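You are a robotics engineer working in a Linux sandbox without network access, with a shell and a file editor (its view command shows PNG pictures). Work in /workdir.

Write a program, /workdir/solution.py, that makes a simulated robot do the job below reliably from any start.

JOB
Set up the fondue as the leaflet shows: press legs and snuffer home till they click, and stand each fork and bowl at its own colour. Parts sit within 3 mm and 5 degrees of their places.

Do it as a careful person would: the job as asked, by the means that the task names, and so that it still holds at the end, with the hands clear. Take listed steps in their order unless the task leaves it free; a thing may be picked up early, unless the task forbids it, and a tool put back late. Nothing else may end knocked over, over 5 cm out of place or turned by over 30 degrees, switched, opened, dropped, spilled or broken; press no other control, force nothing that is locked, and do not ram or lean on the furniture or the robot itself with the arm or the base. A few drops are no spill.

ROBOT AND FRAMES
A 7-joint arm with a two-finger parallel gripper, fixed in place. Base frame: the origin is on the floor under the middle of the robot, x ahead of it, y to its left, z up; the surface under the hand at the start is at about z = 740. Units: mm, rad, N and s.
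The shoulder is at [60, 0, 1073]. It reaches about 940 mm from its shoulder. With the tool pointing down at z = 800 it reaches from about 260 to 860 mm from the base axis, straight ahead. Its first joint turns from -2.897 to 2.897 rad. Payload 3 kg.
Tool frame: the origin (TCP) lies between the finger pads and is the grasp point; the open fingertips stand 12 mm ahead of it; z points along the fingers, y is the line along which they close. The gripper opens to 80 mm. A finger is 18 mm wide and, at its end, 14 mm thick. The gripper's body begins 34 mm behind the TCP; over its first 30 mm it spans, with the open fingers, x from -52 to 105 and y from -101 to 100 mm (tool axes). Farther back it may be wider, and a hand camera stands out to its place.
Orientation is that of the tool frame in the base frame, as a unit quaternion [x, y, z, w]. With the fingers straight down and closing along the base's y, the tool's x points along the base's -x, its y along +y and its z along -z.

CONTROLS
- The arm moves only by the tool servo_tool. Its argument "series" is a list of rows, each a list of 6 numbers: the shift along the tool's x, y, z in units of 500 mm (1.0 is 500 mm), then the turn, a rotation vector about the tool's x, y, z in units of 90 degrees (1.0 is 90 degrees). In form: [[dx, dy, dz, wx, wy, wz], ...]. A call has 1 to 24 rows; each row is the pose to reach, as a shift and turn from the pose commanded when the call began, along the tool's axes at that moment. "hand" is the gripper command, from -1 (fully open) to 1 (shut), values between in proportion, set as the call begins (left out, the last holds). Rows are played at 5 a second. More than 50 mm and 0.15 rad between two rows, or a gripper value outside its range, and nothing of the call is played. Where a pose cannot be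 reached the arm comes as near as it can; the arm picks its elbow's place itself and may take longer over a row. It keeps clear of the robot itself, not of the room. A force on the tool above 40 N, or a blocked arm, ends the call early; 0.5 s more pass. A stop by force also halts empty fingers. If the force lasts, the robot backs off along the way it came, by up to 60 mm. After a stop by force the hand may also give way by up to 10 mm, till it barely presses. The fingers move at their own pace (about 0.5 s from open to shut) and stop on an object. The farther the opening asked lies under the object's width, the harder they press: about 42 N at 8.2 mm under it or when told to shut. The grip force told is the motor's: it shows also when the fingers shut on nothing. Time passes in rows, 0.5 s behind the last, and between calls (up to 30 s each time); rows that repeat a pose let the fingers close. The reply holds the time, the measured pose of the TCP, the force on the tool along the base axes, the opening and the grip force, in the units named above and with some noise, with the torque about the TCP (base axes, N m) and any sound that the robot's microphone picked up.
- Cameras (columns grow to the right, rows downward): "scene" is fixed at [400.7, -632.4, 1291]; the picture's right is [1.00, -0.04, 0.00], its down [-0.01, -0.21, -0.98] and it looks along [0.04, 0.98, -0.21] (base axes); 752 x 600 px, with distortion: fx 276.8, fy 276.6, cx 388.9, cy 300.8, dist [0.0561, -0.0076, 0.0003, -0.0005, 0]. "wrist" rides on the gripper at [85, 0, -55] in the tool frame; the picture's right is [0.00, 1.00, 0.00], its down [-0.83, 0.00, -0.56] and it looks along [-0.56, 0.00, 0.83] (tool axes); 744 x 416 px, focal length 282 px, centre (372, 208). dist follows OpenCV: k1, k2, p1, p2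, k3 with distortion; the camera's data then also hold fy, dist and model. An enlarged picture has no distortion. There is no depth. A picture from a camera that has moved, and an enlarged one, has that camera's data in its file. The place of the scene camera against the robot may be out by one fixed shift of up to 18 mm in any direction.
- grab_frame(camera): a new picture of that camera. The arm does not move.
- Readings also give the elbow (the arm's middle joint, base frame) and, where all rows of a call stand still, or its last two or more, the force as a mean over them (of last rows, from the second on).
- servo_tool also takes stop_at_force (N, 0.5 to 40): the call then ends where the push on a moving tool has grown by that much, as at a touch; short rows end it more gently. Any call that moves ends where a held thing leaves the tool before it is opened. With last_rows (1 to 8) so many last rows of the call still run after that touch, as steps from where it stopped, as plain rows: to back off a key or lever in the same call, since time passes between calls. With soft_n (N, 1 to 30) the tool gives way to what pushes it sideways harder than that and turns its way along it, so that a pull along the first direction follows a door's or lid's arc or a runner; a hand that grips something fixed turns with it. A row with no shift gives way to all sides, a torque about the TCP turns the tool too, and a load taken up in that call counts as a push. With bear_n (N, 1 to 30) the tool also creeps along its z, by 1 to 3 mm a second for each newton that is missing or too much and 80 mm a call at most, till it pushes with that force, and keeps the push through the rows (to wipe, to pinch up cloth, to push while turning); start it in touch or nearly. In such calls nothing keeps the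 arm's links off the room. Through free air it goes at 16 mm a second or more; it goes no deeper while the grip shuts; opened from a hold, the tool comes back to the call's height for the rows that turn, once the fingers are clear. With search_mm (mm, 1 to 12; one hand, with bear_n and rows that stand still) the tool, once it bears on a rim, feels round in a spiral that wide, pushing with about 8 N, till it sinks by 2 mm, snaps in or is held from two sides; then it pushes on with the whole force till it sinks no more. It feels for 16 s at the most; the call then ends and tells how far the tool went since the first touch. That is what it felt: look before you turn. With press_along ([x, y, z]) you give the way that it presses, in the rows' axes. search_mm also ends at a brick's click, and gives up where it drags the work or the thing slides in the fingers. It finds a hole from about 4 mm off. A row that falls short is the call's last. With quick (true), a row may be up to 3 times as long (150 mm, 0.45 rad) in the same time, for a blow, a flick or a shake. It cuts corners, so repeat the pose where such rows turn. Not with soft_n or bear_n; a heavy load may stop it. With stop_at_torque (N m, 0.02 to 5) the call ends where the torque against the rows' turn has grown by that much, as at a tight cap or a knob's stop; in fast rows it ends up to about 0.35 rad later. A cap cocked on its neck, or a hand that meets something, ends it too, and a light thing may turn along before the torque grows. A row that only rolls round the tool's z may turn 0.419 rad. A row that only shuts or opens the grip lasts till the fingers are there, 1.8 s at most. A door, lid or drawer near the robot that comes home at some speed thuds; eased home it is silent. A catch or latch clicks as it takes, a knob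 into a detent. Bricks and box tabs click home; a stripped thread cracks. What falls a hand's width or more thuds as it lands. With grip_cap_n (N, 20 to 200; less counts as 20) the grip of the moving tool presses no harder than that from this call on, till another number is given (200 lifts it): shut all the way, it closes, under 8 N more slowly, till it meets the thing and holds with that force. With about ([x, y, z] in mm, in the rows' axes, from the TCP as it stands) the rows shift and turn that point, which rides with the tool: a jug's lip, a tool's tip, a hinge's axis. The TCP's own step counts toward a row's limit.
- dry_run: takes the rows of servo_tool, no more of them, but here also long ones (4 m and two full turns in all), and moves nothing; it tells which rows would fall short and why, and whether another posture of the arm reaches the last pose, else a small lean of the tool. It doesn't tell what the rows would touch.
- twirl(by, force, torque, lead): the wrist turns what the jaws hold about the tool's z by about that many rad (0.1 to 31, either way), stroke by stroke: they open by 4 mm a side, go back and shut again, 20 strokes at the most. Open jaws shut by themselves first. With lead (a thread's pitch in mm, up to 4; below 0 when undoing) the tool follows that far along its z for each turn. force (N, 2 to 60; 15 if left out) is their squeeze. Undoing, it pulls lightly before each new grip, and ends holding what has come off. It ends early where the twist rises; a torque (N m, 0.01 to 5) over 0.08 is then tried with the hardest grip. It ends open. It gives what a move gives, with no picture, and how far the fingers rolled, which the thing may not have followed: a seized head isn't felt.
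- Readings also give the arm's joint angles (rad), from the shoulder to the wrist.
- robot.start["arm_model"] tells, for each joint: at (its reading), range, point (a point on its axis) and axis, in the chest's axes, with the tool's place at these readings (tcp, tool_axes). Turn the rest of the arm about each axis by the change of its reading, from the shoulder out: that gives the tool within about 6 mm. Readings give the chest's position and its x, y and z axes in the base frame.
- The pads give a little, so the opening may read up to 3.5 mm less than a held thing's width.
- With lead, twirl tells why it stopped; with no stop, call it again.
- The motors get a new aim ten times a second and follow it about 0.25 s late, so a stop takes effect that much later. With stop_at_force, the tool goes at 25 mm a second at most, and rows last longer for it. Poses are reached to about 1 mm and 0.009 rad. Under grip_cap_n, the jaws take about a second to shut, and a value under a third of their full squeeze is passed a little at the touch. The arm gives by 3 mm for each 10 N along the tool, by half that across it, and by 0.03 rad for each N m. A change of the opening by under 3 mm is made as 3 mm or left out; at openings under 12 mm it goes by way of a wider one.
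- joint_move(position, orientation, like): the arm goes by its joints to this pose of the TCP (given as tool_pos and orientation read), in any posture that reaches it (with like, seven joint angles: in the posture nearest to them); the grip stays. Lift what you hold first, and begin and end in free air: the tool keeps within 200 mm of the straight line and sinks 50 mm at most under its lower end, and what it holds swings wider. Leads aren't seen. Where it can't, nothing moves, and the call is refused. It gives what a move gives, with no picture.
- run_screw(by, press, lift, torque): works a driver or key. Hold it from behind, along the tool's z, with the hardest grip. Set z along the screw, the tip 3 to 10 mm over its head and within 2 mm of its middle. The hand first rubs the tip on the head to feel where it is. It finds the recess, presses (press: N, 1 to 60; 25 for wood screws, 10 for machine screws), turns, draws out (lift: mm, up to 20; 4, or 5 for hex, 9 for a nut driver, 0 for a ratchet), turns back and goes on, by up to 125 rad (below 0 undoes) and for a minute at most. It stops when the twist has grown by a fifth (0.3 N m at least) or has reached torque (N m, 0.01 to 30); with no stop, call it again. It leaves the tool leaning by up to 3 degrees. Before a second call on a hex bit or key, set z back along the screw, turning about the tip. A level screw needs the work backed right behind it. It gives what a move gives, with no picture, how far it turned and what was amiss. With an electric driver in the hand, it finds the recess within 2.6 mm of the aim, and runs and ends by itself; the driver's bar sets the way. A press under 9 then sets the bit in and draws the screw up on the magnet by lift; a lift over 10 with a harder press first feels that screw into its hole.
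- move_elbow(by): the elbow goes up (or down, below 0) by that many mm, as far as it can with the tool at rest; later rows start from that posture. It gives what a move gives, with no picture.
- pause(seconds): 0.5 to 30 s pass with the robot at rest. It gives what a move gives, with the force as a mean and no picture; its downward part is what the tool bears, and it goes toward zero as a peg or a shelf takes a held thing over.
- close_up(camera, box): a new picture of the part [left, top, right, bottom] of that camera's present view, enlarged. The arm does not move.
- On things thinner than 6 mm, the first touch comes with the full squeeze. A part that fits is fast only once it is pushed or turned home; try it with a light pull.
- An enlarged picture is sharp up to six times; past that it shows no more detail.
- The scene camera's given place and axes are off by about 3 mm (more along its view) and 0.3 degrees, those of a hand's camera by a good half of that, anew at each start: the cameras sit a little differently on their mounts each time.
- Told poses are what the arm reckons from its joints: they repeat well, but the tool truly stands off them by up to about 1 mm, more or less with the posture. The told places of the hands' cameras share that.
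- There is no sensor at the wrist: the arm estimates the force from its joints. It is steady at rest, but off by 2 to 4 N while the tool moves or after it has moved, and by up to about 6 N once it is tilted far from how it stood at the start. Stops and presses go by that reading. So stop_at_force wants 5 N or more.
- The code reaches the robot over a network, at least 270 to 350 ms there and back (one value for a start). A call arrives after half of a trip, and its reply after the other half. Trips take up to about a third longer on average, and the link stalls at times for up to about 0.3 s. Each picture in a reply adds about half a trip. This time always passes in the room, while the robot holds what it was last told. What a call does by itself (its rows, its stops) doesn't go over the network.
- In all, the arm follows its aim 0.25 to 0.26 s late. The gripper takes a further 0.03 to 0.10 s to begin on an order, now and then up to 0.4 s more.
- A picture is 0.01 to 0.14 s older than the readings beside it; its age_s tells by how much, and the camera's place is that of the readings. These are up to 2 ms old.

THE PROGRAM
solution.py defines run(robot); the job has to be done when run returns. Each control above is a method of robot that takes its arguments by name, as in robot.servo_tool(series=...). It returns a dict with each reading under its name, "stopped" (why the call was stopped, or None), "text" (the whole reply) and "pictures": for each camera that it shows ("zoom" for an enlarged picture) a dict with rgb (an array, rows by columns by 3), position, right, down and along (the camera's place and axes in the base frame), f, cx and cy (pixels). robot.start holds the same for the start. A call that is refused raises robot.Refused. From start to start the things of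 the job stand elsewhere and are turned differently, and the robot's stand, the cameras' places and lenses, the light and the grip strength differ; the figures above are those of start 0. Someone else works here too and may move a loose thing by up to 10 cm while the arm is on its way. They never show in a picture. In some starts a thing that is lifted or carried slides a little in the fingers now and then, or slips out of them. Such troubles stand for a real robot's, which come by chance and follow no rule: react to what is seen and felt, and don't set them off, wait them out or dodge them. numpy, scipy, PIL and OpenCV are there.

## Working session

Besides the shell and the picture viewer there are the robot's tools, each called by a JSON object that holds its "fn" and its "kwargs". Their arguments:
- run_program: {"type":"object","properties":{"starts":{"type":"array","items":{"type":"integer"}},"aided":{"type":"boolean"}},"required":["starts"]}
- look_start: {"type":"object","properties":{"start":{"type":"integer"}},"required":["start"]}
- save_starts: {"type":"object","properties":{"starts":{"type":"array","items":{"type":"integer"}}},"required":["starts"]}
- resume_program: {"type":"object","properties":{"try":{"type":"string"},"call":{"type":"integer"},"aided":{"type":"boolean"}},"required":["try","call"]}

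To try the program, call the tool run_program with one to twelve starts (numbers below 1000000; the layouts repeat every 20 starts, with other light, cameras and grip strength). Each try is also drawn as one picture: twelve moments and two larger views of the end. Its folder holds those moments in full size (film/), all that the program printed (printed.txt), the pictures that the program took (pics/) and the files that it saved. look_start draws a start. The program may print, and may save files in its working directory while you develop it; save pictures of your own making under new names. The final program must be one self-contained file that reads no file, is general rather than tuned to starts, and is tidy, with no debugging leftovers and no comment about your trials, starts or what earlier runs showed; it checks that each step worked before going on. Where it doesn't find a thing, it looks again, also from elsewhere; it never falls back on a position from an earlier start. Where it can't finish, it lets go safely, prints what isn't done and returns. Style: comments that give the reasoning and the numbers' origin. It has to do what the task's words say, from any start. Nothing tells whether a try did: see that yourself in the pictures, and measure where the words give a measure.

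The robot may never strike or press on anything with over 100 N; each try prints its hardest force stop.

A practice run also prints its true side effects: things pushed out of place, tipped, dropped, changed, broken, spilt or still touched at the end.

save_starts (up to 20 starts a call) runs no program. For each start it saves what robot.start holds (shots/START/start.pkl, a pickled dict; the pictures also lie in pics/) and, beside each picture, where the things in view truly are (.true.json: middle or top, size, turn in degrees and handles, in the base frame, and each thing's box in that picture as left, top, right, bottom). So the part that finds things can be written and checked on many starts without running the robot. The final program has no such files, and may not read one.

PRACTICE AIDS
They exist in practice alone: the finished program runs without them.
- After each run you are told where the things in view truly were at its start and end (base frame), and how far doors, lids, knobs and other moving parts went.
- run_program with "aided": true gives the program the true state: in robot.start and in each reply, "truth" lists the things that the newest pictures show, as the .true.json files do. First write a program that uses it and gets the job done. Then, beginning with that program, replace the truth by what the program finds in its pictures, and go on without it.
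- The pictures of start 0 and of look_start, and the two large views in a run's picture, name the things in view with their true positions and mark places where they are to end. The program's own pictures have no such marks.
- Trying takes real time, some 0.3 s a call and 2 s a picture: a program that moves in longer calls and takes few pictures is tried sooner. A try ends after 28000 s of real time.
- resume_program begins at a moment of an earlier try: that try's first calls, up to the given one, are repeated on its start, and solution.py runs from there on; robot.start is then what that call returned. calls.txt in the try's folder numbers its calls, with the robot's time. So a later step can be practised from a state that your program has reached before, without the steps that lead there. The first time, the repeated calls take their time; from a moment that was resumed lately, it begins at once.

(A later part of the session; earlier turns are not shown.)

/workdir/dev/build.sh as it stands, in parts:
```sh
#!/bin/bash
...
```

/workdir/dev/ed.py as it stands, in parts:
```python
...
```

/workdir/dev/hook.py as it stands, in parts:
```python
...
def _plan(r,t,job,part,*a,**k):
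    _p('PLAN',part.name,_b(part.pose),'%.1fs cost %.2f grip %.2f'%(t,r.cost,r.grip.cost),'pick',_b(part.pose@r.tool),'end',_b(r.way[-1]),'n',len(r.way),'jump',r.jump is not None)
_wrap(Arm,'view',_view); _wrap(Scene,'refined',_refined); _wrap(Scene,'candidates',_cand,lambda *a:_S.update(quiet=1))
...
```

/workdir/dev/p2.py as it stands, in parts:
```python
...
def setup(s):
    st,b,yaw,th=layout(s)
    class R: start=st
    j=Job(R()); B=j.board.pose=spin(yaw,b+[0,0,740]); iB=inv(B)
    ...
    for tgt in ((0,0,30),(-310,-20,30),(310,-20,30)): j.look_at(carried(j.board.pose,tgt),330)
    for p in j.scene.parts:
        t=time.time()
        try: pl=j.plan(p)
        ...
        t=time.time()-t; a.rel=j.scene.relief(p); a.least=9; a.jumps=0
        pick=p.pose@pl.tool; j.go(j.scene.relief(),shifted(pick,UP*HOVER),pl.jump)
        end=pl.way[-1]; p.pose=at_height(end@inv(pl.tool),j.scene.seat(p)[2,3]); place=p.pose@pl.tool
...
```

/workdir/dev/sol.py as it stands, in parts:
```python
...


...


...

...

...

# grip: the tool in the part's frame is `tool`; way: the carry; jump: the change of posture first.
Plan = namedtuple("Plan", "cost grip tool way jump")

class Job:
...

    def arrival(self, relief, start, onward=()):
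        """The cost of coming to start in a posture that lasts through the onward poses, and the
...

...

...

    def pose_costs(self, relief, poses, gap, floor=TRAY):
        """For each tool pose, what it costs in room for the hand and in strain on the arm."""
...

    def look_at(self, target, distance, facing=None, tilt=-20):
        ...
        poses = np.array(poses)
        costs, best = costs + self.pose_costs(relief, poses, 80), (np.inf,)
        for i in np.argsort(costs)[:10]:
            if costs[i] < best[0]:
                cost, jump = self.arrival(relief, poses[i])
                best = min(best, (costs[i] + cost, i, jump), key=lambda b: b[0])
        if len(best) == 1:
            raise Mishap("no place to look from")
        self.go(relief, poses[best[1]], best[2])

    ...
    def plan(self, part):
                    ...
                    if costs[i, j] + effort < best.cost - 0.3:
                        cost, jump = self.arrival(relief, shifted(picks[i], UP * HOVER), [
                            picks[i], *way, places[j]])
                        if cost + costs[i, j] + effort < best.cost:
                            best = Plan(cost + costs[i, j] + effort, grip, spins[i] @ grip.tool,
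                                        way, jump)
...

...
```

View /workdir/runs/014_start3/film.png

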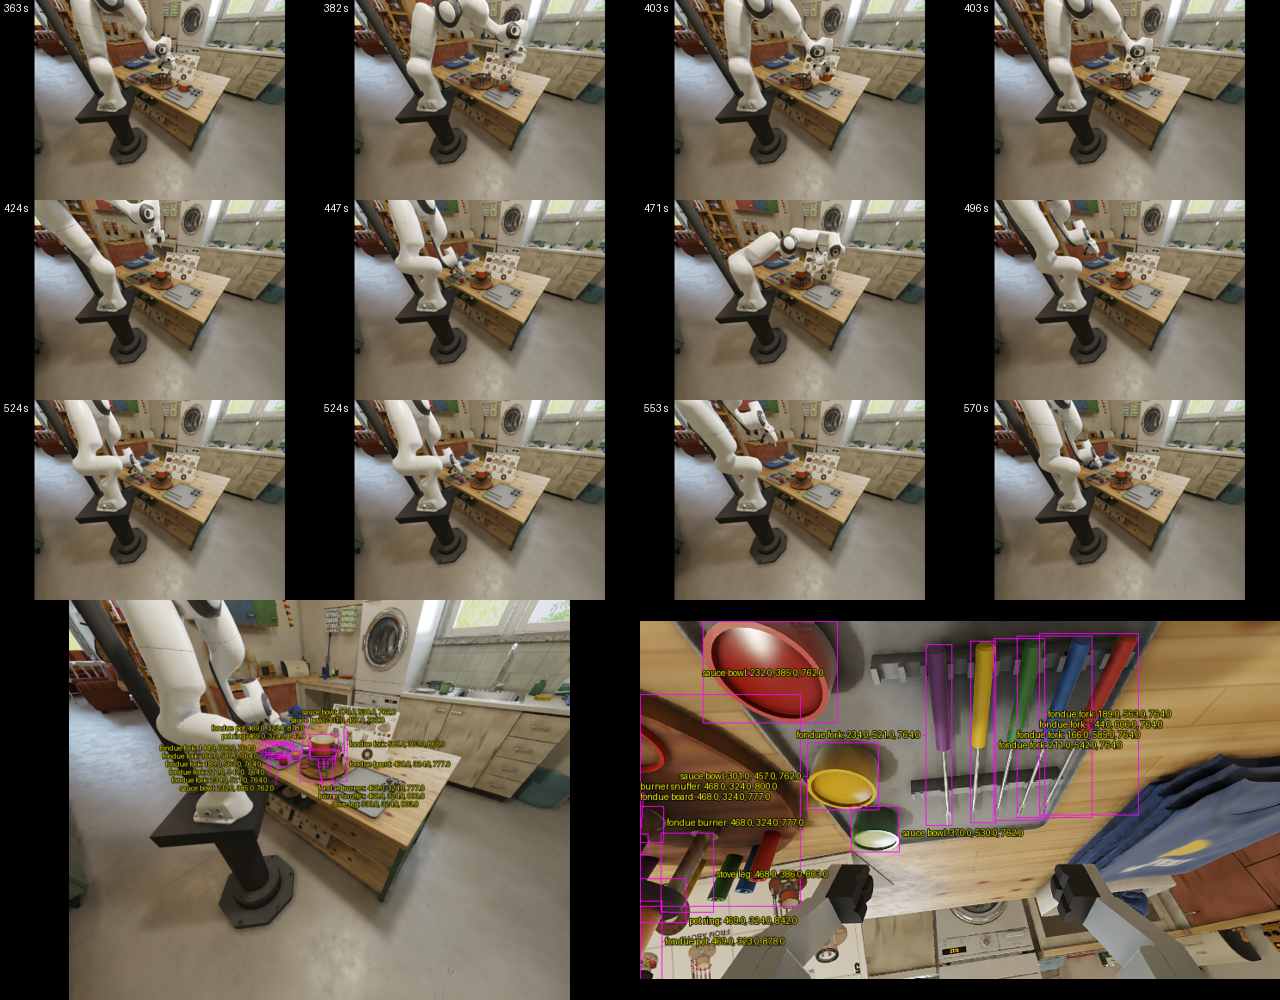

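```bash
cd /workdir/dev; cp -r ../src /tmp/src_v015; cat > /tmp/e1.py <<'EOF'
from ed import *
sub(F,'''# grip: the tool in the part's frame is `tool`; way: the carry; jump: the change of posture first.
Plan = namedtuple("Plan", "cost grip tool way jump")''','''# tool: its pose in the part's frame; way: the carry; onward: all poses from the grip to the seat.
Plan = namedtuple("Plan", "cost grip tool way onward")''')
between(F,'    def arrival(','    def pose_costs(','''    def arrival(self, relief, start, onward=(), tried=()):
        """The cost of coming to start in a posture that lasts through the onward poses, and the
        joint move (pose, posture) that is needed for it, if any."""
        def way_from(T):
            return [T, *(stretch[0] for stretch in relief.travel(T, start)), *onward]

        chain, now = self.chain, self.arm.joints
        cost = strain(chain.follow(now[None], way_from(self.arm.aim), relief)[1])[0]
        if cost > JUMP:
            # Postures that suit the way's end are followed backwards to its beginning.
            way = way_from(self.staging(start))
            q, slack = chain.postures(way[-1][None], 64, relief, varied=True)
            q, least = chain.follow(q, way[::-1], relief)
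            q = q[np.min([slack, least, *(norm(q - old, axis=1) - 0.3 for old in tried)], 0) > 0.06]
            if len(q):
                costs = JUMP + strain(chain.follow(q, way, relief)[1]) + 0.03 * abs(q - now).sum(1)
                if costs.min() < cost:
                    return costs.min(), (way[0], q[costs.argmin()])
        return cost, None

    def ascend(self, relief):
        """As high as the present posture goes, since joint moves don't heed the room."""
        here = self.arm.aim
        for top in (self.staging(here), *(at_height(here, HIGH - d) for d in (0, 50, 100, 150))):
            way = [stretch[0] for stretch in relief.travel(here, top)]
            if self.chain.follow(self.arm.joints[None], [here, *way], relief)[1][0] > 0.01:
                for T in way:
                    self.arm.move([T])
                return

    def go(self, goal, onward=()):
        """Takes the empty hand to goal. A joint move may be refused, or end in another posture
        than was asked, so the way on is reckoned anew after it."""
        relief, tried = self.scene.relief(), []
        cost, jump = self.arrival(relief, goal, onward)
        while jump and len(tried) < 4:
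            self.ascend(relief)
            with suppress(self.arm.robot.Refused):
                self.arm.jump(*jump)
            tried.append(jump[1])
            cost, jump = self.arrival(relief, goal, onward, tried)
        if jump or np.isinf(cost):
            raise Mishap("the arm finds no posture for it")
        for stretch in relief.travel(self.arm.aim, goal):
            self.arm.move(stretch)

''')
sub(F,'''        costs, best = costs + self.pose_costs(relief, poses, 80), (np.inf,)
        for i in np.argsort(costs)[:10]:
            if costs[i] < best[0]:
                cost, jump = self.arrival(relief, poses[i])
                best = min(best, (costs[i] + cost, i, jump), key=lambda b: b[0])
        if len(best) == 1:
            raise Mishap("no place to look from")
        self.go(relief, poses[best[1]], best[2])''','''        costs, best = costs + self.pose_costs(relief, poses, 80), (np.inf, 0)
        for i in np.argsort(costs)[:10]:
            if costs[i] < best[0]:
                best = min(best, (costs[i] + self.arrival(relief, poses[i])[0], i))
        if np.isinf(best[0]):
            raise Mishap("there is no place to look from")
        self.go(poses[best[1]])''')
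sub(F,'''                        cost, jump = self.arrival(relief, shifted(picks[i], UP * HOVER), [
                            picks[i], *way, places[j]])
                        if cost + costs[i, j] + effort < best.cost:
                            best = Plan(cost + costs[i, j] + effort, grip, spins[i] @ grip.tool,
                                        way, jump)''','''                        onward = [picks[i], *way, places[j]]
                        cost = (costs[i, j] + effort
                                + self.arrival(relief, shifted(picks[i], UP * HOVER), onward)[0])
                        if cost < best.cost:
                            best = Plan(cost, grip, spins[i] @ grip.tool, way, onward)''')
sub(F,'''        self.go(scene.relief(), shifted(part.pose @ plan.tool, UP * HOVER), plan.jump)
        shape, views = part.packed if part.untouched else part.loose, [arm.view()]
''','''        self.go(shifted(part.pose @ plan.tool, UP * HOVER), plan.onward)
        shape = LEG_IN_CUP if part.untouched and part.shape is LEG else part.shape
        views = [arm.view()]
''')
sub(H,""",'n',len(r.way),'jump',r.jump is not None)""",""",'n',len(r.way))""")
sub('dev/p2.py',"j.go(j.scene.relief(),shifted(pick,UP*HOVER),pl.jump)","j.go(shifted(pick,UP*HOVER),pl.onward)")
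sub('dev/p2.py',"class R: start=st","class R: start=st; Refused=KeyError")
sub('dev/p2.py',"    for p in j.scene.parts:\n        t=time.time()","""    import os
    if os.environ.get('REV'): j.scene.parts[14:]=j.scene.parts[14:][::-1]
    for p in j.scene.parts[:int(os.environ.get('FROM',0))]: p.pose=j.scene.seat(p); p.done=True
    for p in j.scene.parts[int(os.environ.get('FROM',0)):]:
        t=time.time()""")
EOF
python3 /tmp/e1.py; ./build.sh; export OMP_NUM_THREADS=1; (FROM=14 python3 p2.py $(seq 0 19) > /tmp/p_a.txt 2>&1 &  FROM=14 REV=1 python3 p2.py $(seq 0 19) > /tmp/p_b.txt 2>&1; wait); cat /tmp/p_a.txt; echo; cat /tmp/p_b.txt
```

```text
1484 solution.py
== layout 0 [382. 315.]
burner       0.4s cost 0.9 grip 0.0 pick   82/ -0 place   82/ -0 z 805 n 2 slack 0.43 jumps 0 tight [0.] [0.]
snuffer      0.4s cost 1.1 grip 0.0 pick   90/ -0 place   90/ -0 z 856 n 2 slack 0.47 jumps 0 tight [0.] [0.]
leg 1        1.1s cost 1.6 grip 0.0 pick  135/ -0 place  135/ -0 z 895 n 2 slack 0.49 jumps 0 tight [0.] [0.]
leg 2        1.0s cost 1.4 grip 0.0 pick  135/ -0 place  135/ -0 z 895 n 2 slack 0.53 jumps 0 tight [0.] [0.]
leg 3        1.3s cost 1.7 grip 0.0 pick  180/ -0 place  180/ -0 z 895 n 2 slack 0.34 jumps 0 tight [0.] [0.]
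leg 4        1.9s cost 1.6 grip 0.0 pick  180/ -0 place  180/ -0 z 846 n 17 slack 0.29 jumps 0 tight [0.] [0.]
ring         0.4s cost 0.9 grip 0.0 pick   90/ -0 place   90/ -0 z 867 n 2 slack 0.34 jumps 0 tight [0.] [0.]
pot          1.5s cost 1.7 grip 0.0 pick  180/ -0 place    0/ -0 z 926 n 2 slack 0.48 jumps 0 tight [0.] [0.]
white fork   2.9s cost 9.2 grip 0.2 pick   90/ 20 place   37/-70 z 1056 n 2 slack 0.40 jumps 1 tight [5.] [0.]
purple fork  0.4s cost 7.4 grip 0.2 pick   90/ 20 place  158/-70 z 1001 n 2 slack 0.42 jumps 0 tight [5.] [0.]
yellow fork  0.4s cost 7.5 grip 0.2 pick   90/ 20 place  172/-70 z 1001 n 2 slack 0.41 jumps 0 tight [5.] [0.]
green fork   0.6s cost 7.7 grip 0.2 pick   90/ 20 place  172/-70 z 1001 n 2 slack 0.33 jumps 0 tight [5.] [0.]
blue fork    0.6s cost 7.7 grip 0.2 pick   90/ 20 place  158/-70 z 1001 n 2 slack 0.32 jumps 0 tight [5.] [0.]
red fork     0.7s cost 2.4 grip 0.2 pick   95/ 19 place -172/-70 z 1001 n 2 slack 0.49 jumps 0 tight [0.] [0.]
green bowl   2.0s cost 6.9 grip 0.5 pick   52/ 30 place  142/ 30 z 1011 n 2 slack 0.17 jumps 0 tight [0.] [0.6]
yellow bowl  2.8s cost 10.4 grip 0.5 pick  120/ 30 place   68/ 30 z 821 n 17 slack 0.18 jumps 1 tight [5.] [0.6]
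red bowl     1.8s cost 4.8 grip 0.5 pick   38/ 30 place   30/ 30 z 811 n 2 slack 0.06 jumps 1 tight [0.] [0.6]
== layout 1 [361. 431.]
burner       0.4s cost 0.9 grip 0.0 pick   82/ -0 place   82/ -0 z 805 n 2 slack 0.46 jumps 0 tight [0.] [0.]
snuffer      0.4s cost 1.1 grip 0.0 pick   90/ -0 place   90/ -0 z 856 n 2 slack 0.54 jumps 0 tight [0.] [0.]
leg 1        1.2s cost 1.6 grip 0.0 pick  142/ -0 place  142/ -0 z 895 n 2 slack 0.49 jumps 0 tight [0.] [0.]
leg 2        1.0s cost 1.4 grip 0.0 pick  142/ -0 place  142/ -0 z 895 n 2 slack 0.55 jumps 0 tight [0.] [0.]
leg 3        1.3s cost 1.6 grip 0.0 pick  180/ -0 place  180/ -0 z 895 n 2 slack 0.51 jumps 0 tight [0.] [0.]
leg 4        0.7s cost 0.9 grip 0.0 pick  180/ -0 place  180/ -0 z 846 n 17 slack 0.44 jumps 0 tight [0.] [0.]
ring         0.3s cost 0.8 grip 0.0 pick   90/ -0 place   90/ -0 z 867 n 2 slack 0.48 jumps 0 tight [0.] [0.]
pot          0.4s cost 0.8 grip 0.0 pick  180/ -0 place  180/ -0 z 926 n 2 slack 0.47 jumps 0 tight [0.] [0.]
white fork   3.6s cost 9.2 grip 0.2 pick   90/ 20 place   38/-70 z 1065 n 2 slack 0.24 jumps 0 tight [5.] [0.]
purple fork  0.4s cost 7.7 grip 0.2 pick   90/ 20 place  158/-70 z 1004 n 2 slack 0.32 jumps 0 tight [5.] [0.]
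yellow fork  0.4s cost 7.5 grip 0.2 pick   90/ 20 place  172/-70 z 1001 n 2 slack 0.35 jumps 0 tight [5.] [0.]
green fork   0.5s cost 7.5 grip 0.2 pick   90/ 20 place  172/-70 z 1001 n 2 slack 0.38 jumps 0 tight [5.] [0.]
blue fork    0.5s cost 8.2 grip 1.1 pick   90/ 20 place  158/-70 z 1001 n 2 slack 0.42 jumps 0 tight [5.] [0.]
red fork     0.7s cost 2.4 grip 0.2 pick   95/ 19 place -172/-70 z 1001 n 2 slack 0.44 jumps 0 tight [0.] [0.]
green bowl   1.9s cost 5.5 grip 0.5 pick  -38/ 30 place  150/ 30 z 932 n 17 slack 0.33 jumps 0 tight [0.6] [0.6]
yellow bowl  0.3s cost 2.2 grip 0.5 pick   45/ 30 place   68/ 30 z 821 n 17 slack 0.35 jumps 0 tight [0.] [0.6]
red bowl     0.3s cost 1.7 grip 0.5 pick   52/ 30 place   30/ 30 z 811 n 2 slack 0.38 jumps 0 tight [0.] [0.6]
== layout 2 [426. 429.]
burner       0.4s cost 0.9 grip 0.0 pick   82/ -0 place   82/ -0 z 805 n 2 slack 0.48 jumps 0 tight [0.] [0.]
snuffer      0.4s cost 1.1 grip 0.0 pick   90/ -0 place   90/ -0 z 856 n 2 slack 0.54 jumps 0 tight [0.] [0.]
leg 1        1.1s cost 1.5 grip 0.0 pick  135/ -0 place  135/ -0 z 895 n 2 slack 0.50 jumps 0 tight [0.] [0.]
leg 2        1.0s cost 1.4 grip 0.0 pick  135/ -0 place  135/ -0 z 895 n 2 slack 0.53 jumps 0 tight [0.] [0.]
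leg 3        1.3s cost 1.6 grip 0.0 pick -165/ -0 place -165/ -0 z 895 n 2 slack 0.49 jumps 0 tight [0.] [0.]
leg 4        0.7s cost 0.9 grip 0.0 pick -165/ -0 place -165/ -0 z 846 n 17 slack 0.48 jumps 0 tight [0.] [0.]
ring         0.4s cost 0.8 grip 0.0 pick   90/ -0 place   90/ -0 z 867 n 2 slack 0.54 jumps 0 tight [0.] [0.]
pot          0.2s cost 0.8 grip 0.0 pick   -0/ -0 place   -0/ -0 z 926 n 2 slack 0.39 jumps 0 tight [0.] [0.]
white fork   1.3s cost 8.0 grip 0.2 pick   90/ 20 place   30/-70 z 1054 n 2 slack 0.39 jumps 0 tight [5.] [0.]
purple fork  0.4s cost 7.4 grip 0.2 pick   90/ 20 place  158/-70 z 1001 n 2 slack 0.43 jumps 0 tight [5.] [0.]
yellow fork  0.4s cost 7.5 grip 0.2 pick   90/ 20 place  172/-70 z 1001 n 2 slack 0.44 jumps 0 tight [5.] [0.]
green fork   0.5s cost 7.5 grip 0.2 pick   90/ 20 place  172/-70 z 1001 n 2 slack 0.45 jumps 0 tight [5.] [0.]
blue fork    0.5s cost 7.4 grip 0.2 pick   90/ 20 place  165/-70 z 1001 n 2 slack 0.46 jumps 0 tight [5.] [0.]
red fork     0.6s cost 2.4 grip 0.2 pick   95/ 19 place -172/-70 z 1001 n 2 slack 0.47 jumps 0 tight [0.] [0.]
green bowl   1.4s cost 5.5 grip 0.5 pick   52/ 30 place  105/ 30 z 1011 n 17 slack 0.33 jumps 0 tight [0.] [0.6]
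yellow bowl  1.7s cost 5.4 grip 0.5 pick   52/ 30 place   68/ 30 z 821 n 17 slack 0.15 jumps 1 tight [0.] [0.6]
red bowl     1.0s cost 2.4 grip 0.5 pick   30/ 30 place   30/ 30 z 811 n 2 slack 0.28 jumps 0 tight [0.] [0.6]
== layout 3 [467. 325.]
burner       0.4s cost 0.9 grip 0.0 pick   82/ -0 place   82/ -0 z 805 n 2 slack 0.47 jumps 0 tight [0.] [0.]
snuffer      0.4s cost 1.1 grip 0.0 pick   90/ -0 place   90/ -0 z 856 n 2 slack 0.53 jumps 0 tight [0.] [0.]
leg 1        1.1s cost 1.6 grip 0.0 pick  142/ -0 place  142/ -0 z 895 n 2 slack 0.49 jumps 0 tight [0.] [0.]
leg 2        1.0s cost 1.4 grip 0.0 pick  142/ -0 place  142/ -0 z 895 n 2 slack 0.51 jumps 0 tight [0.] [0.]
leg 3        1.4s cost 1.6 grip 0.0 pick  180/ -0 place  180/ -0 z 895 n 2 slack 0.47 jumps 0 tight [0.] [0.]
leg 4        0.6s cost 0.9 grip 0.0 pick  180/ -0 place  180/ -0 z 846 n 17 slack 0.43 jumps 0 tight [0.] [0.]
ring         0.3s cost 0.8 grip 0.0 pick   90/ -0 place   90/ -0 z 867 n 2 slack 0.54 jumps 0 tight [0.] [0.]
pot          0.2s cost 0.8 grip 0.0 pick   -0/ -0 place   -0/ -0 z 926 n 2 slack 0.46 jumps 0 tight [0.] [0.]
white fork   2.0s cost 8.5 grip 0.2 pick   90/ 20 place   30/-70 z 1059 n 2 slack 0.31 jumps 0 tight [5.] [0.]
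purple fork  0.4s cost 7.4 grip 0.2 pick   90/ 20 place  158/-70 z 1001 n 2 slack 0.37 jumps 0 tight [5.] [0.]
yellow fork  0.4s cost 7.5 grip 0.2 pick   90/ 20 place  172/-70 z 1001 n 2 slack 0.42 jumps 0 tight [5.] [0.]
green fork   0.5s cost 7.5 grip 0.2 pick   90/ 20 place  172/-70 z 1001 n 2 slack 0.43 jumps 0 tight [5.] [0.]
blue fork    0.6s cost 7.4 grip 0.2 pick   90/ 20 place  158/-70 z 1001 n 2 slack 0.42 jumps 0 tight [5.] [0.]
red fork     0.7s cost 2.4 grip 0.2 pick   95/ 19 place -172/-70 z 1001 n 2 slack 0.45 jumps 0 tight [0.] [0.]
green bowl   1.4s cost 5.1 grip 0.5 pick   52/ 30 place  142/ 30 z 1011 n 2 slack 0.40 jumps 0 tight [0.] [0.6]
yellow bowl  2.8s cost 8.1 grip 0.5 pick  120/ 30 place   68/ 30 z 875 n 17 slack 0.13 jumps 1 tight [2.] [0.6]
red bowl     1.8s cost 3.1 grip 0.5 pick   30/ 30 place   30/ 30 z 811 n 2 slack 0.31 jumps 1 tight [0.] [0.6]
== layout 4 [431. 502.]
burner       0.4s cost 0.9 grip 0.0 pick   82/ -0 place   82/ -0 z 805 n 2 slack 0.47 jumps 0 tight [0.] [0.]
snuffer      0.4s cost 1.1 grip 0.0 pick   90/ -0 place   90/ -0 z 856 n 2 slack 0.55 jumps 0 tight [0.] [0.]
leg 1        1.1s cost 1.6 grip 0.0 pick  142/ -0 place  142/ -0 z 895 n 2 slack 0.51 jumps 0 tight [0.] [0.]
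leg 2        1.0s cost 1.4 grip 0.0 pick  142/ -0 place  142/ -0 z 895 n 2 slack 0.54 jumps 0 tight [0.] [0.]
leg 3        1.3s cost 1.6 grip 0.0 pick  180/ -0 place  180/ -0 z 895 n 2 slack 0.47 jumps 0 tight [0.] [0.]
leg 4        0.7s cost 0.9 grip 0.0 pick  180/ -0 place  180/ -0 z 846 n 17 slack 0.42 jumps 0 tight [0.] [0.]
ring         0.3s cost 0.8 grip 0.0 pick   90/ -0 place   90/ -0 z 867 n 2 slack 0.54 jumps 0 tight [0.] [0.]
pot          0.2s cost 0.9 grip 0.0 pick   -0/ -0 place   -0/ -0 z 926 n 2 slack 0.34 jumps 0 tight [0.] [0.]
white fork   0.8s cost 8.0 grip 0.2 pick   90/ 20 place   23/-70 z 1001 n 17 slack 0.34 jumps 0 tight [5.] [0.]
purple fork  0.4s cost 7.5 grip 0.2 pick   90/ 20 place  172/-70 z 1005 n 2 slack 0.41 jumps 0 tight [5.] [0.]
yellow fork  0.4s cost 7.5 grip 0.2 pick   90/ 20 place  180/-70 z 1001 n 2 slack 0.46 jumps 0 tight [5.] [0.]
green fork   0.9s cost 7.6 grip 0.2 pick   90/ 20 place -142/-70 z 1001 n 2 slack 0.47 jumps 0 tight [5.] [0.]
blue fork    0.4s cost 8.4 grip 1.1 pick   90/ 20 place -172/-70 z 1001 n 2 slack 0.48 jumps 0 tight [5.] [0.]
red fork     0.6s cost 2.4 grip 0.2 pick   95/ 19 place -172/-70 z 1001 n 2 slack 0.49 jumps 0 tight [0.] [0.]
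green bowl   2.0s cost 6.0 grip 0.5 pick   52/ 30 place  142/ 30 z 956 n 2 slack 0.30 jumps 1 tight [0.] [0.6]
yellow bowl  1.1s cost 3.6 grip 0.5 pick   52/ 30 place   68/ 30 z 821 n 17 slack 0.31 jumps 1 tight [0.] [0.6]
red bowl     0.3s cost 1.7 grip 0.5 pick   30/ 30 place   30/ 30 z 811 n 2 slack 0.41 jumps 0 tight [0.] [0.6]
== layout 5 [361. 502.]
burner       0.4s cost 0.9 grip 0.0 pick   82/ -0 place   82/ -0 z 805 n 2 slack 0.49 jumps 0 tight [0.] [0.]
snuffer      0.4s cost 1.1 grip 0.0 pick   90/ -0 place   90/ -0 z 856 n 2 slack 0.54 jumps 0 tight [0.] [0.]
leg 1        1.1s cost 1.6 grip 0.0 pick  142/ -0 place  142/ -0 z 895 n 2 slack 0.50 jumps 0 tight [0.] [0.]
leg 2        1.0s cost 1.4 grip 0.0 pick  142/ -0 place  142/ -0 z 895 n 2 slack 0.55 jumps 0 tight [0.] [0.]
leg 3        1.4s cost 1.6 grip 0.0 pick  180/ -0 place  180/ -0 z 895 n 2 slack 0.52 jumps 0 tight [0.] [0.]
leg 4        0.7s cost 0.9 grip 0.0 pick  180/ -0 place  180/ -0 z 846 n 17 slack 0.50 jumps 0 tight [0.] [0.]
ring         0.3s cost 0.8 grip 0.0 pick   90/ -0 place   90/ -0 z 867 n 2 slack 0.54 jumps 0 tight [0.] [0.]
pot          0.6s cost 0.8 grip 0.0 pick  180/ -0 place  180/ -0 z 926 n 2 slack 0.49 jumps 0 tight [0.] [0.]
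white fork   0.8s cost 7.8 grip 0.2 pick   90/ 20 place   38/-70 z 1001 n 17 slack 0.35 jumps 0 tight [5.] [0.]
purple fork  0.3s cost 8.3 grip 1.1 pick   90/ 20 place  165/-70 z 1001 n 2 slack 0.44 jumps 0 tight [5.] [0.]
yellow fork  0.4s cost 7.5 grip 0.2 pick   90/ 20 place  172/-70 z 1001 n 2 slack 0.46 jumps 0 tight [5.] [0.]
green fork   0.5s cost 7.5 grip 0.2 pick   90/ 20 place  180/-70 z 1001 n 2 slack 0.46 jumps 0 tight [5.] [0.]
blue fork    0.9s cost 7.6 grip 0.2 pick   90/ 20 place -142/-70 z 1001 n 2 slack 0.47 jumps 0 tight [5.] [0.]
red fork     0.6s cost 2.5 grip 0.2 pick   93/ 20 place -172/-70 z 1001 n 2 slack 0.48 jumps 0 tight [0.] [0.]
green bowl   1.7s cost 6.4 grip 0.5 pick   52/ 30 place  142/ 30 z 1011 n 2 slack 0.39 jumps 1 tight [0.] [0.6]
yellow bowl  1.0s cost 3.5 grip 0.5 pick   52/ 30 place   68/ 30 z 821 n 17 slack 0.33 jumps 1 tight [0.] [0.6]
red bowl     0.3s cost 1.7 grip 0.5 pick   30/ 30 place   30/ 30 z 811 n 2 slack 0.37 jumps 0 tight [0.] [0.6]
== layout 6 [467. 467.]
burner       0.4s cost 0.9 grip 0.0 pick   82/ -0 place   82/ -0 z 805 n 2 slack 0.45 jumps 0 tight [0.] [0.]
snuffer      0.4s cost 1.1 grip 0.0 pick   90/ -0 place   90/ -0 z 856 n 2 slack 0.55 jumps 0 tight [0.] [0.]
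leg 1        1.1s cost 1.6 grip 0.0 pick  142/ -0 place  142/ -0 z 895 n 2 slack 0.51 jumps 0 tight [0.] [0.]
leg 2        1.0s cost 1.4 grip 0.0 pick  142/ -0 place  142/ -0 z 895 n 2 slack 0.51 jumps 0 tight [0.] [0.]
leg 3        1.2s cost 1.6 grip 0.0 pick  180/ -0 place  180/ -0 z 895 n 2 slack 0.42 jumps 0 tight [0.] [0.]
leg 4        1.1s cost 1.5 grip 0.6 pick  180/-12 place  180/-12 z 846 n 17 slack 0.41 jumps 0 tight [0.] [0.]
ring         0.3s cost 0.8 grip 0.0 pick   90/ -0 place   90/ -0 z 867 n 2 slack 0.54 jumps 0 tight [0.] [0.]
pot          0.2s cost 0.8 grip 0.0 pick   -0/ -0 place   -0/ -0 z 926 n 2 slack 0.46 jumps 0 tight [0.] [0.]
white fork   0.8s cost 7.9 grip 0.2 pick   90/ 20 place   15/-70 z 1001 n 17 slack 0.35 jumps 0 tight [5.] [0.]
purple fork  0.4s cost 7.5 grip 0.2 pick   90/ 20 place  165/-70 z 1001 n 2 slack 0.46 jumps 0 tight [5.] [0.]
yellow fork  0.4s cost 7.5 grip 0.2 pick   90/ 20 place  172/-70 z 1001 n 2 slack 0.46 jumps 0 tight [5.] [0.]
green fork   0.5s cost 7.5 grip 0.2 pick   90/ 20 place  180/-70 z 1001 n 2 slack 0.47 jumps 0 tight [5.] [0.]
blue fork    0.6s cost 7.5 grip 0.2 pick   90/ 20 place  180/-70 z 1001 n 2 slack 0.48 jumps 0 tight [5.] [0.]
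red fork     0.6s cost 2.5 grip 0.2 pick   93/ 20 place -172/-70 z 1001 n 2 slack 0.49 jumps 0 tight [0.] [0.]
green bowl   1.5s cost 5.3 grip 0.5 pick   52/ 30 place  105/ 30 z 956 n 2 slack 0.24 jumps 0 tight [0.] [0.6]
yellow bowl  1.3s cost 4.5 grip 0.5 pick   52/ 30 place   68/ 30 z 821 n 17 slack 0.13 jumps 1 tight [0.] [0.6]
red bowl     0.3s cost 1.7 grip 0.5 pick   30/ 30 place   30/ 30 z 811 n 2 slack 0.45 jumps 0 tight [0.] [0.6]
== layout 7 [361. 502.]
burner       0.4s cost 0.9 grip 0.0 pick   82/ -0 place   82/ -0 z 805 n 2 slack 0.49 jumps 0 tight [0.] [0.]
snuffer      0.4s cost 1.1 grip 0.0 pick   90/ -0 place   90/ -0 z 856 n 2 slack 0.54 jumps 0 tight [0.] [0.]
leg 1        1.2s cost 1.6 grip 0.0 pick  142/ -0 place  142/ -0 z 895 n 2 slack 0.50 jumps 0 tight [0.] [0.]
leg 2        1.0s cost 1.4 grip 0.0 pick  142/ -0 place  142/ -0 z 895 n 2 slack 0.55 jumps 0 tight [0.] [0.]
leg 3        1.4s cost 1.6 grip 0.0 pick  180/ -0 place  180/ -0 z 895 n 2 slack 0.52 jumps 0 tight [0.] [0.]
leg 4        0.7s cost 0.9 grip 0.0 pick  180/ -0 place  180/ -0 z 846 n 17 slack 0.50 jumps 0 tight [0.] [0.]
ring         0.3s cost 0.8 grip 0.0 pick   90/ -0 place   90/ -0 z 867 n 2 slack 0.54 jumps 0 tight [0.] [0.]
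pot          0.6s cost 0.8 grip 0.0 pick  180/ -0 place  180/ -0 z 926 n 2 slack 0.49 jumps 0 tight [0.] [0.]
white fork   0.9s cost 8.0 grip 0.2 pick   90/ 20 place   38/-70 z 1001 n 17 slack 0.33 jumps 0 tight [5.] [0.]
purple fork  0.3s cost 8.3 grip 1.1 pick   90/ 20 place  165/-70 z 1006 n 2 slack 0.44 jumps 0 tight [5.] [0.]
yellow fork  0.4s cost 7.5 grip 0.2 pick   90/ 20 place  172/-70 z 1001 n 2 slack 0.45 jumps 0 tight [5.] [0.]
green fork   0.5s cost 7.5 grip 0.2 pick   90/ 20 place  180/-70 z 1001 n 2 slack 0.46 jumps 0 tight [5.] [0.]
blue fork    0.5s cost 7.5 grip 0.2 pick   90/ 20 place  180/-70 z 1001 n 2 slack 0.46 jumps 0 tight [5.] [0.]
red fork     0.6s cost 2.4 grip 0.2 pick   95/ 19 place -172/-70 z 1001 n 2 slack 0.44 jumps 0 tight [0.] [0.]
< truncated lines 143-580 >
... 0 tight [0.] [0.]
snuffer      0.4s cost 1.1 grip 0.0 pick   90/ -0 place   90/ -0 z 856 n 2 slack 0.54 jumps 0 tight [0.] [0.]
leg 1        1.2s cost 1.6 grip 0.0 pick  142/ -0 place  142/ -0 z 895 n 2 slack 0.50 jumps 0 tight [0.] [0.]
leg 2        1.1s cost 1.4 grip 0.0 pick  142/ -0 place  142/ -0 z 895 n 2 slack 0.53 jumps 0 tight [0.] [0.]
leg 3        1.4s cost 1.6 grip 0.0 pick  180/ -0 place  180/ -0 z 895 n 2 slack 0.49 jumps 0 tight [0.] [0.]
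leg 4        0.7s cost 0.9 grip 0.0 pick  180/ -0 place  180/ -0 z 846 n 17 slack 0.47 jumps 0 tight [0.] [0.]
ring         0.3s cost 0.8 grip 0.0 pick   90/ -0 place   90/ -0 z 867 n 2 slack 0.54 jumps 0 tight [0.] [0.]
pot          0.2s cost 0.8 grip 0.0 pick   -0/ -0 place   -0/ -0 z 926 n 2 slack 0.41 jumps 0 tight [0.] [0.]
white fork   1.4s cost 8.0 grip 0.2 pick   90/ 20 place   30/-70 z 1056 n 2 slack 0.40 jumps 0 tight [5.] [0.]
purple fork  0.5s cost 7.4 grip 0.2 pick   90/ 20 place  158/-70 z 1001 n 2 slack 0.41 jumps 0 tight [5.] [0.]
yellow fork  0.4s cost 7.5 grip 0.2 pick   90/ 20 place  172/-70 z 1001 n 2 slack 0.44 jumps 0 tight [5.] [0.]
green fork   0.6s cost 7.5 grip 0.2 pick   90/ 20 place  172/-70 z 1001 n 2 slack 0.45 jumps 0 tight [5.] [0.]
blue fork    0.6s cost 7.4 grip 0.2 pick   90/ 20 place  165/-70 z 1001 n 2 slack 0.45 jumps 0 tight [5.] [0.]
red fork     0.6s cost 2.4 grip 0.2 pick   95/ 19 place -172/-70 z 1001 n 2 slack 0.47 jumps 0 tight [0.] [0.]
green bowl   1.6s cost 5.4 grip 0.5 pick   52/ 30 place  105/ 30 z 1011 n 17 slack 0.34 jumps 0 tight [0.] [0.6]
yellow bowl  1.4s cost 5.3 grip 0.5 pick   52/ 30 place   68/ 30 z 821 n 17 slack 0.15 jumps 1 tight [0.] [0.6]
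red bowl     0.8s cost 2.2 grip 0.5 pick   30/ 30 place   30/ 30 z 811 n 2 slack 0.29 jumps 0 tight [0.] [0.6]
== layout 13 [453.  50.]
burner       2.1s cost 1.6 grip 0.8 pick   90/-15 place   90/-15 z 805 n 2 slack 0.36 jumps 0 tight [0.] [0.]
snuffer      0.9s cost 2.0 grip 0.0 pick   90/ -0 place   90/ -0 z 856 n 2 slack 0.27 jumps 0 tight [0.] [0.]
leg 1        1.7s cost 2.1 grip 0.0 pick  142/ -0 place  142/ -0 z 895 n 2 slack 0.30 jumps 0 tight [0.] [0.]
leg 2        1.1s cost 1.4 grip 0.0 pick  142/ -0 place  142/ -0 z 895 n 2 slack 0.42 jumps 0 tight [0.] [0.]
leg 3        3.5s cost 2.7 grip 0.6 pick  172/-12 place  120/-12 z 895 n 2 slack 0.33 jumps 0 tight [0.] [0.]
leg 4        10.2s cost 2.5 grip 1.2 pick -128/ 24 place -128/ 24 z 846 n 17 slack 0.33 jumps 0 tight [0.] [0.]
ring         2.1s cost 2.1 grip 0.0 pick   90/ -0 place   90/ -0 z 867 n 17 slack 0.26 jumps 0 tight [0.] [0.]
pot          1.3s cost 2.2 grip 0.0 pick  180/ -0 place    0/ -0 z 926 n 2 slack 0.30 jumps 0 tight [0.] [0.]
white fork   2.4s cost 9.5 grip 0.2 pick   90/ 20 place   38/-70 z 1065 n 2 slack 0.36 jumps 1 tight [5.] [0.]
purple fork  0.5s cost 7.9 grip 0.2 pick   90/ 20 place  158/-70 z 1004 n 2 slack 0.31 jumps 0 tight [5.] [0.]
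yellow fork  0.4s cost 7.5 grip 0.2 pick   90/ 20 place  172/-70 z 1001 n 2 slack 0.37 jumps 0 tight [5.] [0.]
green fork   0.8s cost 8.3 grip 1.1 pick   93/ 20 place  172/-70 z 1001 n 2 slack 0.42 jumps 0 tight [5.] [0.]
blue fork    0.7s cost 7.8 grip 0.2 pick   90/ 20 place  158/-70 z 1001 n 2 slack 0.31 jumps 0 tight [5.] [0.]
red fork     3.8s cost 3.6 grip 0.2 pick   95/ 19 place -172/-70 z 1001 n 2 slack 0.50 jumps 1 tight [0.] [0.]
green bowl no grip takes it to its seat
yellow bowl  2.5s cost 8.3 grip 0.5 pick  120/ 30 place   68/ 30 z 821 n 17 slack 0.18 jumps 1 tight [2.] [0.6]
red bowl     1.8s cost 5.7 grip 0.5 pick   30/ 30 place   30/ 30 z 811 n 2 slack 0.10 jumps 1 tight [0.] [0.6]
== layout 14 [501.  50.]
burner       0.4s cost 0.9 grip 0.0 pick   90/ -0 place   90/ -0 z 805 n 2 slack 0.36 jumps 0 tight [0.] [0.]
snuffer      0.4s cost 1.1 grip 0.0 pick   90/ -0 place   90/ -0 z 856 n 2 slack 0.42 jumps 0 tight [0.] [0.]
leg 1        1.1s cost 1.5 grip 0.0 pick  135/ -0 place  135/ -0 z 895 n 2 slack 0.45 jumps 0 tight [0.] [0.]
leg 2        1.0s cost 1.4 grip 0.0 pick  135/ -0 place  135/ -0 z 895 n 2 slack 0.51 jumps 0 tight [0.] [0.]
leg 3        1.2s cost 1.8 grip 0.0 pick -158/ -0 place -158/ -0 z 895 n 2 slack 0.33 jumps 0 tight [0.] [0.]
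leg 4        3.7s cost 1.8 grip 0.6 pick -158/ 12 place -158/ 12 z 846 n 17 slack 0.32 jumps 0 tight [0.] [0.]
ring         0.8s cost 1.1 grip 0.0 pick   90/ -0 place   90/ -0 z 867 n 2 slack 0.32 jumps 0 tight [0.] [0.]
pot          1.6s cost 1.7 grip 0.0 pick  180/ -0 place    0/ -0 z 926 n 2 slack 0.45 jumps 0 tight [0.] [0.]
white fork   1.2s cost 8.5 grip 0.2 pick   90/ 20 place   38/-70 z 1054 n 2 slack 0.30 jumps 0 tight [5.] [0.]
purple fork  0.4s cost 7.4 grip 0.2 pick   90/ 20 place  158/-70 z 1001 n 2 slack 0.42 jumps 0 tight [5.] [0.]
yellow fork  0.4s cost 7.5 grip 0.2 pick   90/ 20 place  172/-70 z 1001 n 2 slack 0.42 jumps 0 tight [5.] [0.]
green fork   0.5s cost 7.5 grip 0.2 pick   90/ 20 place  172/-70 z 1001 n 2 slack 0.44 jumps 0 tight [5.] [0.]
blue fork    0.6s cost 7.4 grip 0.2 pick   90/ 20 place  158/-70 z 1001 n 2 slack 0.43 jumps 0 tight [5.] [0.]
red fork     0.7s cost 2.4 grip 0.2 pick   93/ 20 place -172/-70 z 1001 n 2 slack 0.46 jumps 0 tight [0.] [0.]
green bowl   1.5s cost 7.7 grip 0.5 pick   52/ 30 place  112/ 30 z 1011 n 2 slack 0.08 jumps 0 tight [0.] [0.6]
yellow bowl  1.8s cost 6.4 grip 0.5 pick  120/ 30 place   68/ 30 z 821 n 17 slack 0.08 jumps 1 tight [2.] [0.6]
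red bowl     1.9s cost 4.4 grip 0.5 pick   30/ 30 place   30/ 30 z 811 n 2 slack 0.23 jumps 1 tight [0.] [0.6]
== layout 15 [425. 355.]
burner       0.4s cost 0.9 grip 0.0 pick   82/ -0 place   82/ -0 z 805 n 2 slack 0.47 jumps 0 tight [0.] [0.]
snuffer      0.4s cost 1.1 grip 0.0 pick   90/ -0 place   90/ -0 z 856 n 2 slack 0.54 jumps 0 tight [0.] [0.]
leg 1        1.1s cost 1.6 grip 0.0 pick  142/ -0 place  142/ -0 z 895 n 2 slack 0.49 jumps 0 tight [0.] [0.]
leg 2        1.0s cost 1.4 grip 0.0 pick  142/ -0 place  142/ -0 z 895 n 2 slack 0.52 jumps 0 tight [0.] [0.]
leg 3        1.2s cost 1.6 grip 0.0 pick -158/ -0 place -158/ -0 z 895 n 2 slack 0.48 jumps 0 tight [0.] [0.]
leg 4        0.6s cost 0.9 grip 0.0 pick -158/ -0 place -158/ -0 z 846 n 17 slack 0.48 jumps 0 tight [0.] [0.]
ring         0.4s cost 0.8 grip 0.0 pick   90/ -0 place   90/ -0 z 867 n 2 slack 0.53 jumps 0 tight [0.] [0.]
pot          0.2s cost 0.8 grip 0.0 pick   -0/ -0 place   -0/ -0 z 926 n 2 slack 0.42 jumps 0 tight [0.] [0.]
white fork   4.3s cost 9.1 grip 0.2 pick   90/ 20 place   37/-70 z 1054 n 2 slack 0.37 jumps 1 tight [5.] [0.]
purple fork  0.4s cost 7.4 grip 0.2 pick   90/ 20 place  158/-70 z 1001 n 2 slack 0.39 jumps 0 tight [5.] [0.]
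yellow fork  0.4s cost 7.5 grip 0.2 pick   90/ 20 place  172/-70 z 1001 n 2 slack 0.42 jumps 0 tight [5.] [0.]
green fork   0.5s cost 7.5 grip 0.2 pick   90/ 20 place  172/-70 z 1001 n 2 slack 0.44 jumps 0 tight [5.] [0.]
blue fork no grip takes it to its seat
red fork     0.7s cost 2.4 grip 0.2 pick   93/ 20 place -172/-70 z 1001 n 2 slack 0.45 jumps 0 tight [0.] [0.]
green bowl   1.4s cost 5.7 grip 0.5 pick   52/ 30 place  142/ 30 z 1011 n 2 slack 0.29 jumps 0 tight [0.] [0.6]
yellow bowl  4.2s cost 11.1 grip 0.8 pick   22/ 24 place   75/ 24 z 821 n 17 slack 0.07 jumps 1 tight [0.] [5.]
red bowl     1.8s cost 2.9 grip 0.5 pick   30/ 30 place   30/ 30 z 811 n 2 slack 0.32 jumps 1 tight [0.] [0.6]
== layout 16 [431. 502.]
burner       0.4s cost 0.9 grip 0.0 pick   82/ -0 place   82/ -0 z 805 n 2 slack 0.47 jumps 0 tight [0.] [0.]
snuffer      0.4s cost 1.1 grip 0.0 pick   90/ -0 place   90/ -0 z 856 n 2 slack 0.55 jumps 0 tight [0.] [0.]
leg 1        1.2s cost 1.6 grip 0.0 pick  142/ -0 place  142/ -0 z 895 n 2 slack 0.51 jumps 0 tight [0.] [0.]
leg 2        1.0s cost 1.4 grip 0.0 pick  142/ -0 place  142/ -0 z 895 n 2 slack 0.54 jumps 0 tight [0.] [0.]
leg 3        1.4s cost 1.6 grip 0.0 pick  180/ -0 place  180/ -0 z 895 n 2 slack 0.47 jumps 0 tight [0.] [0.]
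leg 4        0.7s cost 0.9 grip 0.0 pick  180/ -0 place  180/ -0 z 846 n 17 slack 0.42 jumps 0 tight [0.] [0.]
ring         0.3s cost 0.8 grip 0.0 pick   90/ -0 place   90/ -0 z 867 n 2 slack 0.54 jumps 0 tight [0.] [0.]
pot          0.2s cost 0.8 grip 0.0 pick   -0/ -0 place   -0/ -0 z 926 n 2 slack 0.39 jumps 0 tight [0.] [0.]
white fork   0.8s cost 7.9 grip 0.2 pick   90/ 20 place   23/-70 z 1001 n 17 slack 0.39 jumps 0 tight [5.] [0.]
purple fork  0.4s cost 7.5 grip 0.2 pick   90/ 20 place  172/-70 z 1001 n 2 slack 0.41 jumps 0 tight [5.] [0.]
yellow fork  0.4s cost 7.5 grip 0.2 pick   90/ 20 place  180/-70 z 1001 n 2 slack 0.49 jumps 0 tight [5.] [0.]
green fork   0.8s cost 7.6 grip 0.2 pick   90/ 20 place -142/-70 z 1001 n 2 slack 0.49 jumps 0 tight [5.] [0.]
blue fork no grip takes it to its seat
red fork     0.6s cost 2.5 grip 0.2 pick   93/ 20 place -172/-70 z 1001 n 2 slack 0.50 jumps 0 tight [0.] [0.]
green bowl   1.9s cost 6.0 grip 0.5 pick   52/ 30 place  142/ 30 z 956 n 2 slack 0.31 jumps 1 tight [0.] [0.6]
yellow bowl  1.0s cost 3.6 grip 0.5 pick   52/ 30 place   68/ 30 z 821 n 17 slack 0.31 jumps 1 tight [0.] [0.6]
red bowl     0.3s cost 1.7 grip 0.5 pick   30/ 30 place   30/ 30 z 811 n 2 slack 0.42 jumps 0 tight [0.] [0.6]
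== layout 17 [434. 359.]
burner       0.4s cost 0.9 grip 0.0 pick   82/ -0 place   82/ -0 z 805 n 2 slack 0.47 jumps 0 tight [0.] [0.]
snuffer      0.4s cost 1.1 grip 0.0 pick   90/ -0 place   90/ -0 z 856 n 2 slack 0.54 jumps 0 tight [0.] [0.]
leg 1        1.1s cost 1.6 grip 0.0 pick  142/ -0 place  142/ -0 z 895 n 2 slack 0.49 jumps 0 tight [0.] [0.]
leg 2        1.0s cost 1.4 grip 0.0 pick  142/ -0 place  142/ -0 z 895 n 2 slack 0.53 jumps 0 tight [0.] [0.]
leg 3        1.3s cost 1.6 grip 0.0 pick  180/ -0 place  180/ -0 z 895 n 2 slack 0.49 jumps 0 tight [0.] [0.]
leg 4        0.7s cost 0.9 grip 0.0 pick  180/ -0 place  180/ -0 z 846 n 17 slack 0.48 jumps 0 tight [0.] [0.]
ring         0.3s cost 0.8 grip 0.0 pick   90/ -0 place   90/ -0 z 867 n 2 slack 0.54 jumps 0 tight [0.] [0.]
pot          0.2s cost 0.8 grip 0.0 pick   -0/ -0 place   -0/ -0 z 926 n 2 slack 0.44 jumps 0 tight [0.] [0.]
white fork   1.2s cost 8.0 grip 0.2 pick   90/ 20 place   38/-70 z 1056 n 2 slack 0.35 jumps 0 tight [5.] [0.]
purple fork  0.4s cost 7.4 grip 0.2 pick   90/ 20 place  158/-70 z 1001 n 2 slack 0.36 jumps 0 tight [5.] [0.]
yellow fork  0.4s cost 7.5 grip 0.2 pick   90/ 20 place  172/-70 z 1001 n 2 slack 0.42 jumps 0 tight [5.] [0.]
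green fork   0.5s cost 7.5 grip 0.2 pick   90/ 20 place  172/-70 z 1001 n 2 slack 0.44 jumps 0 tight [5.] [0.]
blue fork    0.6s cost 7.4 grip 0.2 pick   90/ 20 place  158/-70 z 1001 n 2 slack 0.43 jumps 0 tight [5.] [0.]
red fork     0.7s cost 2.4 grip 0.2 pick   95/ 19 place -172/-70 z 1001 n 2 slack 0.46 jumps 0 tight [0.] [0.]
green bowl   1.4s cost 5.1 grip 0.5 pick   52/ 30 place  142/ 30 z 1011 n 2 slack 0.36 jumps 0 tight [0.] [0.6]
yellow bowl  4.0s cost 10.9 grip 0.8 pick   52/ 24 place   75/ 24 z 956 n 2 slack 0.25 jumps 1 tight [0.] [5.]
red bowl     1.7s cost 2.8 grip 0.5 pick   30/ 30 place   30/ 30 z 811 n 2 slack 0.24 jumps 1 tight [0.] [0.6]
== layout 18 [396. 396.]
burner       0.4s cost 0.9 grip 0.0 pick   82/ -0 place   82/ -0 z 805 n 2 slack 0.47 jumps 0 tight [0.] [0.]
snuffer      0.4s cost 1.1 grip 0.0 pick   90/ -0 place   90/ -0 z 856 n 2 slack 0.54 jumps 0 tight [0.] [0.]
leg 1        1.1s cost 1.6 grip 0.0 pick  142/ -0 place  142/ -0 z 895 n 2 slack 0.49 jumps 0 tight [0.] [0.]
leg 2        1.0s cost 1.4 grip 0.0 pick  142/ -0 place  142/ -0 z 895 n 2 slack 0.54 jumps 0 tight [0.] [0.]
leg 3        1.3s cost 1.6 grip 0.0 pick  180/ -0 place  180/ -0 z 895 n 2 slack 0.51 jumps 0 tight [0.] [0.]
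leg 4        0.6s cost 0.9 grip 0.0 pick  180/ -0 place  180/ -0 z 846 n 17 slack 0.47 jumps 0 tight [0.] [0.]
ring         0.3s cost 0.8 grip 0.0 pick   90/ -0 place   90/ -0 z 867 n 2 slack 0.52 jumps 0 tight [0.] [0.]
pot          0.2s cost 0.8 grip 0.0 pick   -0/ -0 place   -0/ -0 z 926 n 2 slack 0.36 jumps 0 tight [0.] [0.]
white fork   1.1s cost 8.0 grip 0.2 pick   90/ 20 place   38/-70 z 1054 n 2 slack 0.36 jumps 0 tight [5.] [0.]
purple fork  0.4s cost 7.4 grip 0.2 pick   90/ 20 place  158/-70 z 1001 n 2 slack 0.42 jumps 0 tight [5.] [0.]
yellow fork  0.4s cost 7.5 grip 0.2 pick   90/ 20 place  172/-70 z 1001 n 2 slack 0.43 jumps 0 tight [5.] [0.]
green fork   0.5s cost 7.5 grip 0.2 pick   90/ 20 place  172/-70 z 1001 n 2 slack 0.44 jumps 0 tight [5.] [0.]
blue fork    0.6s cost 7.4 grip 0.2 pick   90/ 20 place  158/-70 z 1001 n 2 slack 0.44 jumps 0 tight [5.] [0.]
red fork     0.7s cost 2.4 grip 0.2 pick   95/ 19 place -172/-70 z 1001 n 2 slack 0.47 jumps 0 tight [0.] [0.]
green bowl   1.9s cost 6.3 grip 0.5 pick   52/ 30 place  142/ 30 z 1011 n 2 slack 0.35 jumps 1 tight [0.] [0.6]
yellow bowl  2.0s cost 6.5 grip 0.5 pick   15/ 30 place   68/ 30 z 821 n 17 slack 0.06 jumps 1 tight [0.] [0.6]
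red bowl     1.8s cost 2.9 grip 0.5 pick   30/ 30 place   30/ 30 z 811 n 2 slack 0.38 jumps 1 tight [0.] [0.6]
== layout 19 [566.  99.]
burner       0.4s cost 0.9 grip 0.0 pick   90/ -0 place   90/ -0 z 805 n 2 slack 0.47 jumps 0 tight [0.] [0.]
snuffer      0.4s cost 1.1 grip 0.0 pick   90/ -0 place   90/ -0 z 856 n 2 slack 0.54 jumps 0 tight [0.] [0.]
leg 1        1.1s cost 1.5 grip 0.0 pick  135/ -0 place  135/ -0 z 895 n 2 slack 0.50 jumps 0 tight [0.] [0.]
leg 2        1.0s cost 1.4 grip 0.0 pick  135/ -0 place  135/ -0 z 895 n 2 slack 0.55 jumps 0 tight [0.] [0.]
leg 3        1.2s cost 1.6 grip 0.0 pick -165/ -0 place -165/ -0 z 895 n 2 slack 0.48 jumps 0 tight [0.] [0.]
leg 4        0.4s cost 0.9 grip 0.0 pick -165/ -0 place -165/ -0 z 846 n 17 slack 0.41 jumps 0 tight [0.] [0.]
ring         0.4s cost 0.8 grip 0.0 pick   90/ -0 place   90/ -0 z 867 n 2 slack 0.43 jumps 0 tight [0.] [0.]
pot          0.4s cost 0.8 grip 0.0 pick  180/ -0 place  180/ -0 z 926 n 2 slack 0.45 jumps 0 tight [0.] [0.]
white fork   4.8s cost 9.1 grip 0.2 pick   90/ 20 place   38/-70 z 1056 n 2 slack 0.35 jumps 1 tight [5.] [0.]
purple fork  0.4s cost 7.4 grip 0.2 pick   90/ 20 place  158/-70 z 1001 n 2 slack 0.42 jumps 0 tight [5.] [0.]
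yellow fork  0.4s cost 7.5 grip 0.2 pick   90/ 20 place  172/-70 z 1001 n 2 slack 0.43 jumps 0 tight [5.] [0.]
green fork   0.5s cost 7.5 grip 0.2 pick   90/ 20 place  172/-70 z 1001 n 2 slack 0.45 jumps 0 tight [5.] [0.]
blue fork    0.5s cost 7.4 grip 0.2 pick   90/ 20 place  158/-70 z 1001 n 2 slack 0.44 jumps 0 tight [5.] [0.]
red fork     0.6s cost 2.4 grip 0.2 pick   95/ 19 place -172/-70 z 1001 n 2 slack 0.47 jumps 0 tight [0.] [0.]
green bowl   2.0s cost 6.7 grip 0.5 pick   52/ 30 place  142/ 30 z 1011 n 2 slack 0.32 jumps 1 tight [0.] [0.6]
yellow bowl  0.7s cost 2.9 grip 0.5 pick   15/ 30 place   67/ 30 z 821 n 17 slack 0.30 jumps 0 tight [0.] [0.6]
red bowl     0.6s cost 1.8 grip 0.5 pick   68/ 30 place   30/ 30 z 811 n 2 slack 0.36 jumps 0 tight [0.] [0.6]Traceback (most recent call last):
  File "/tmp/e1.py", line 1, in <module>
    from ed import *
ModuleNotFoundError: No module named 'ed'
```

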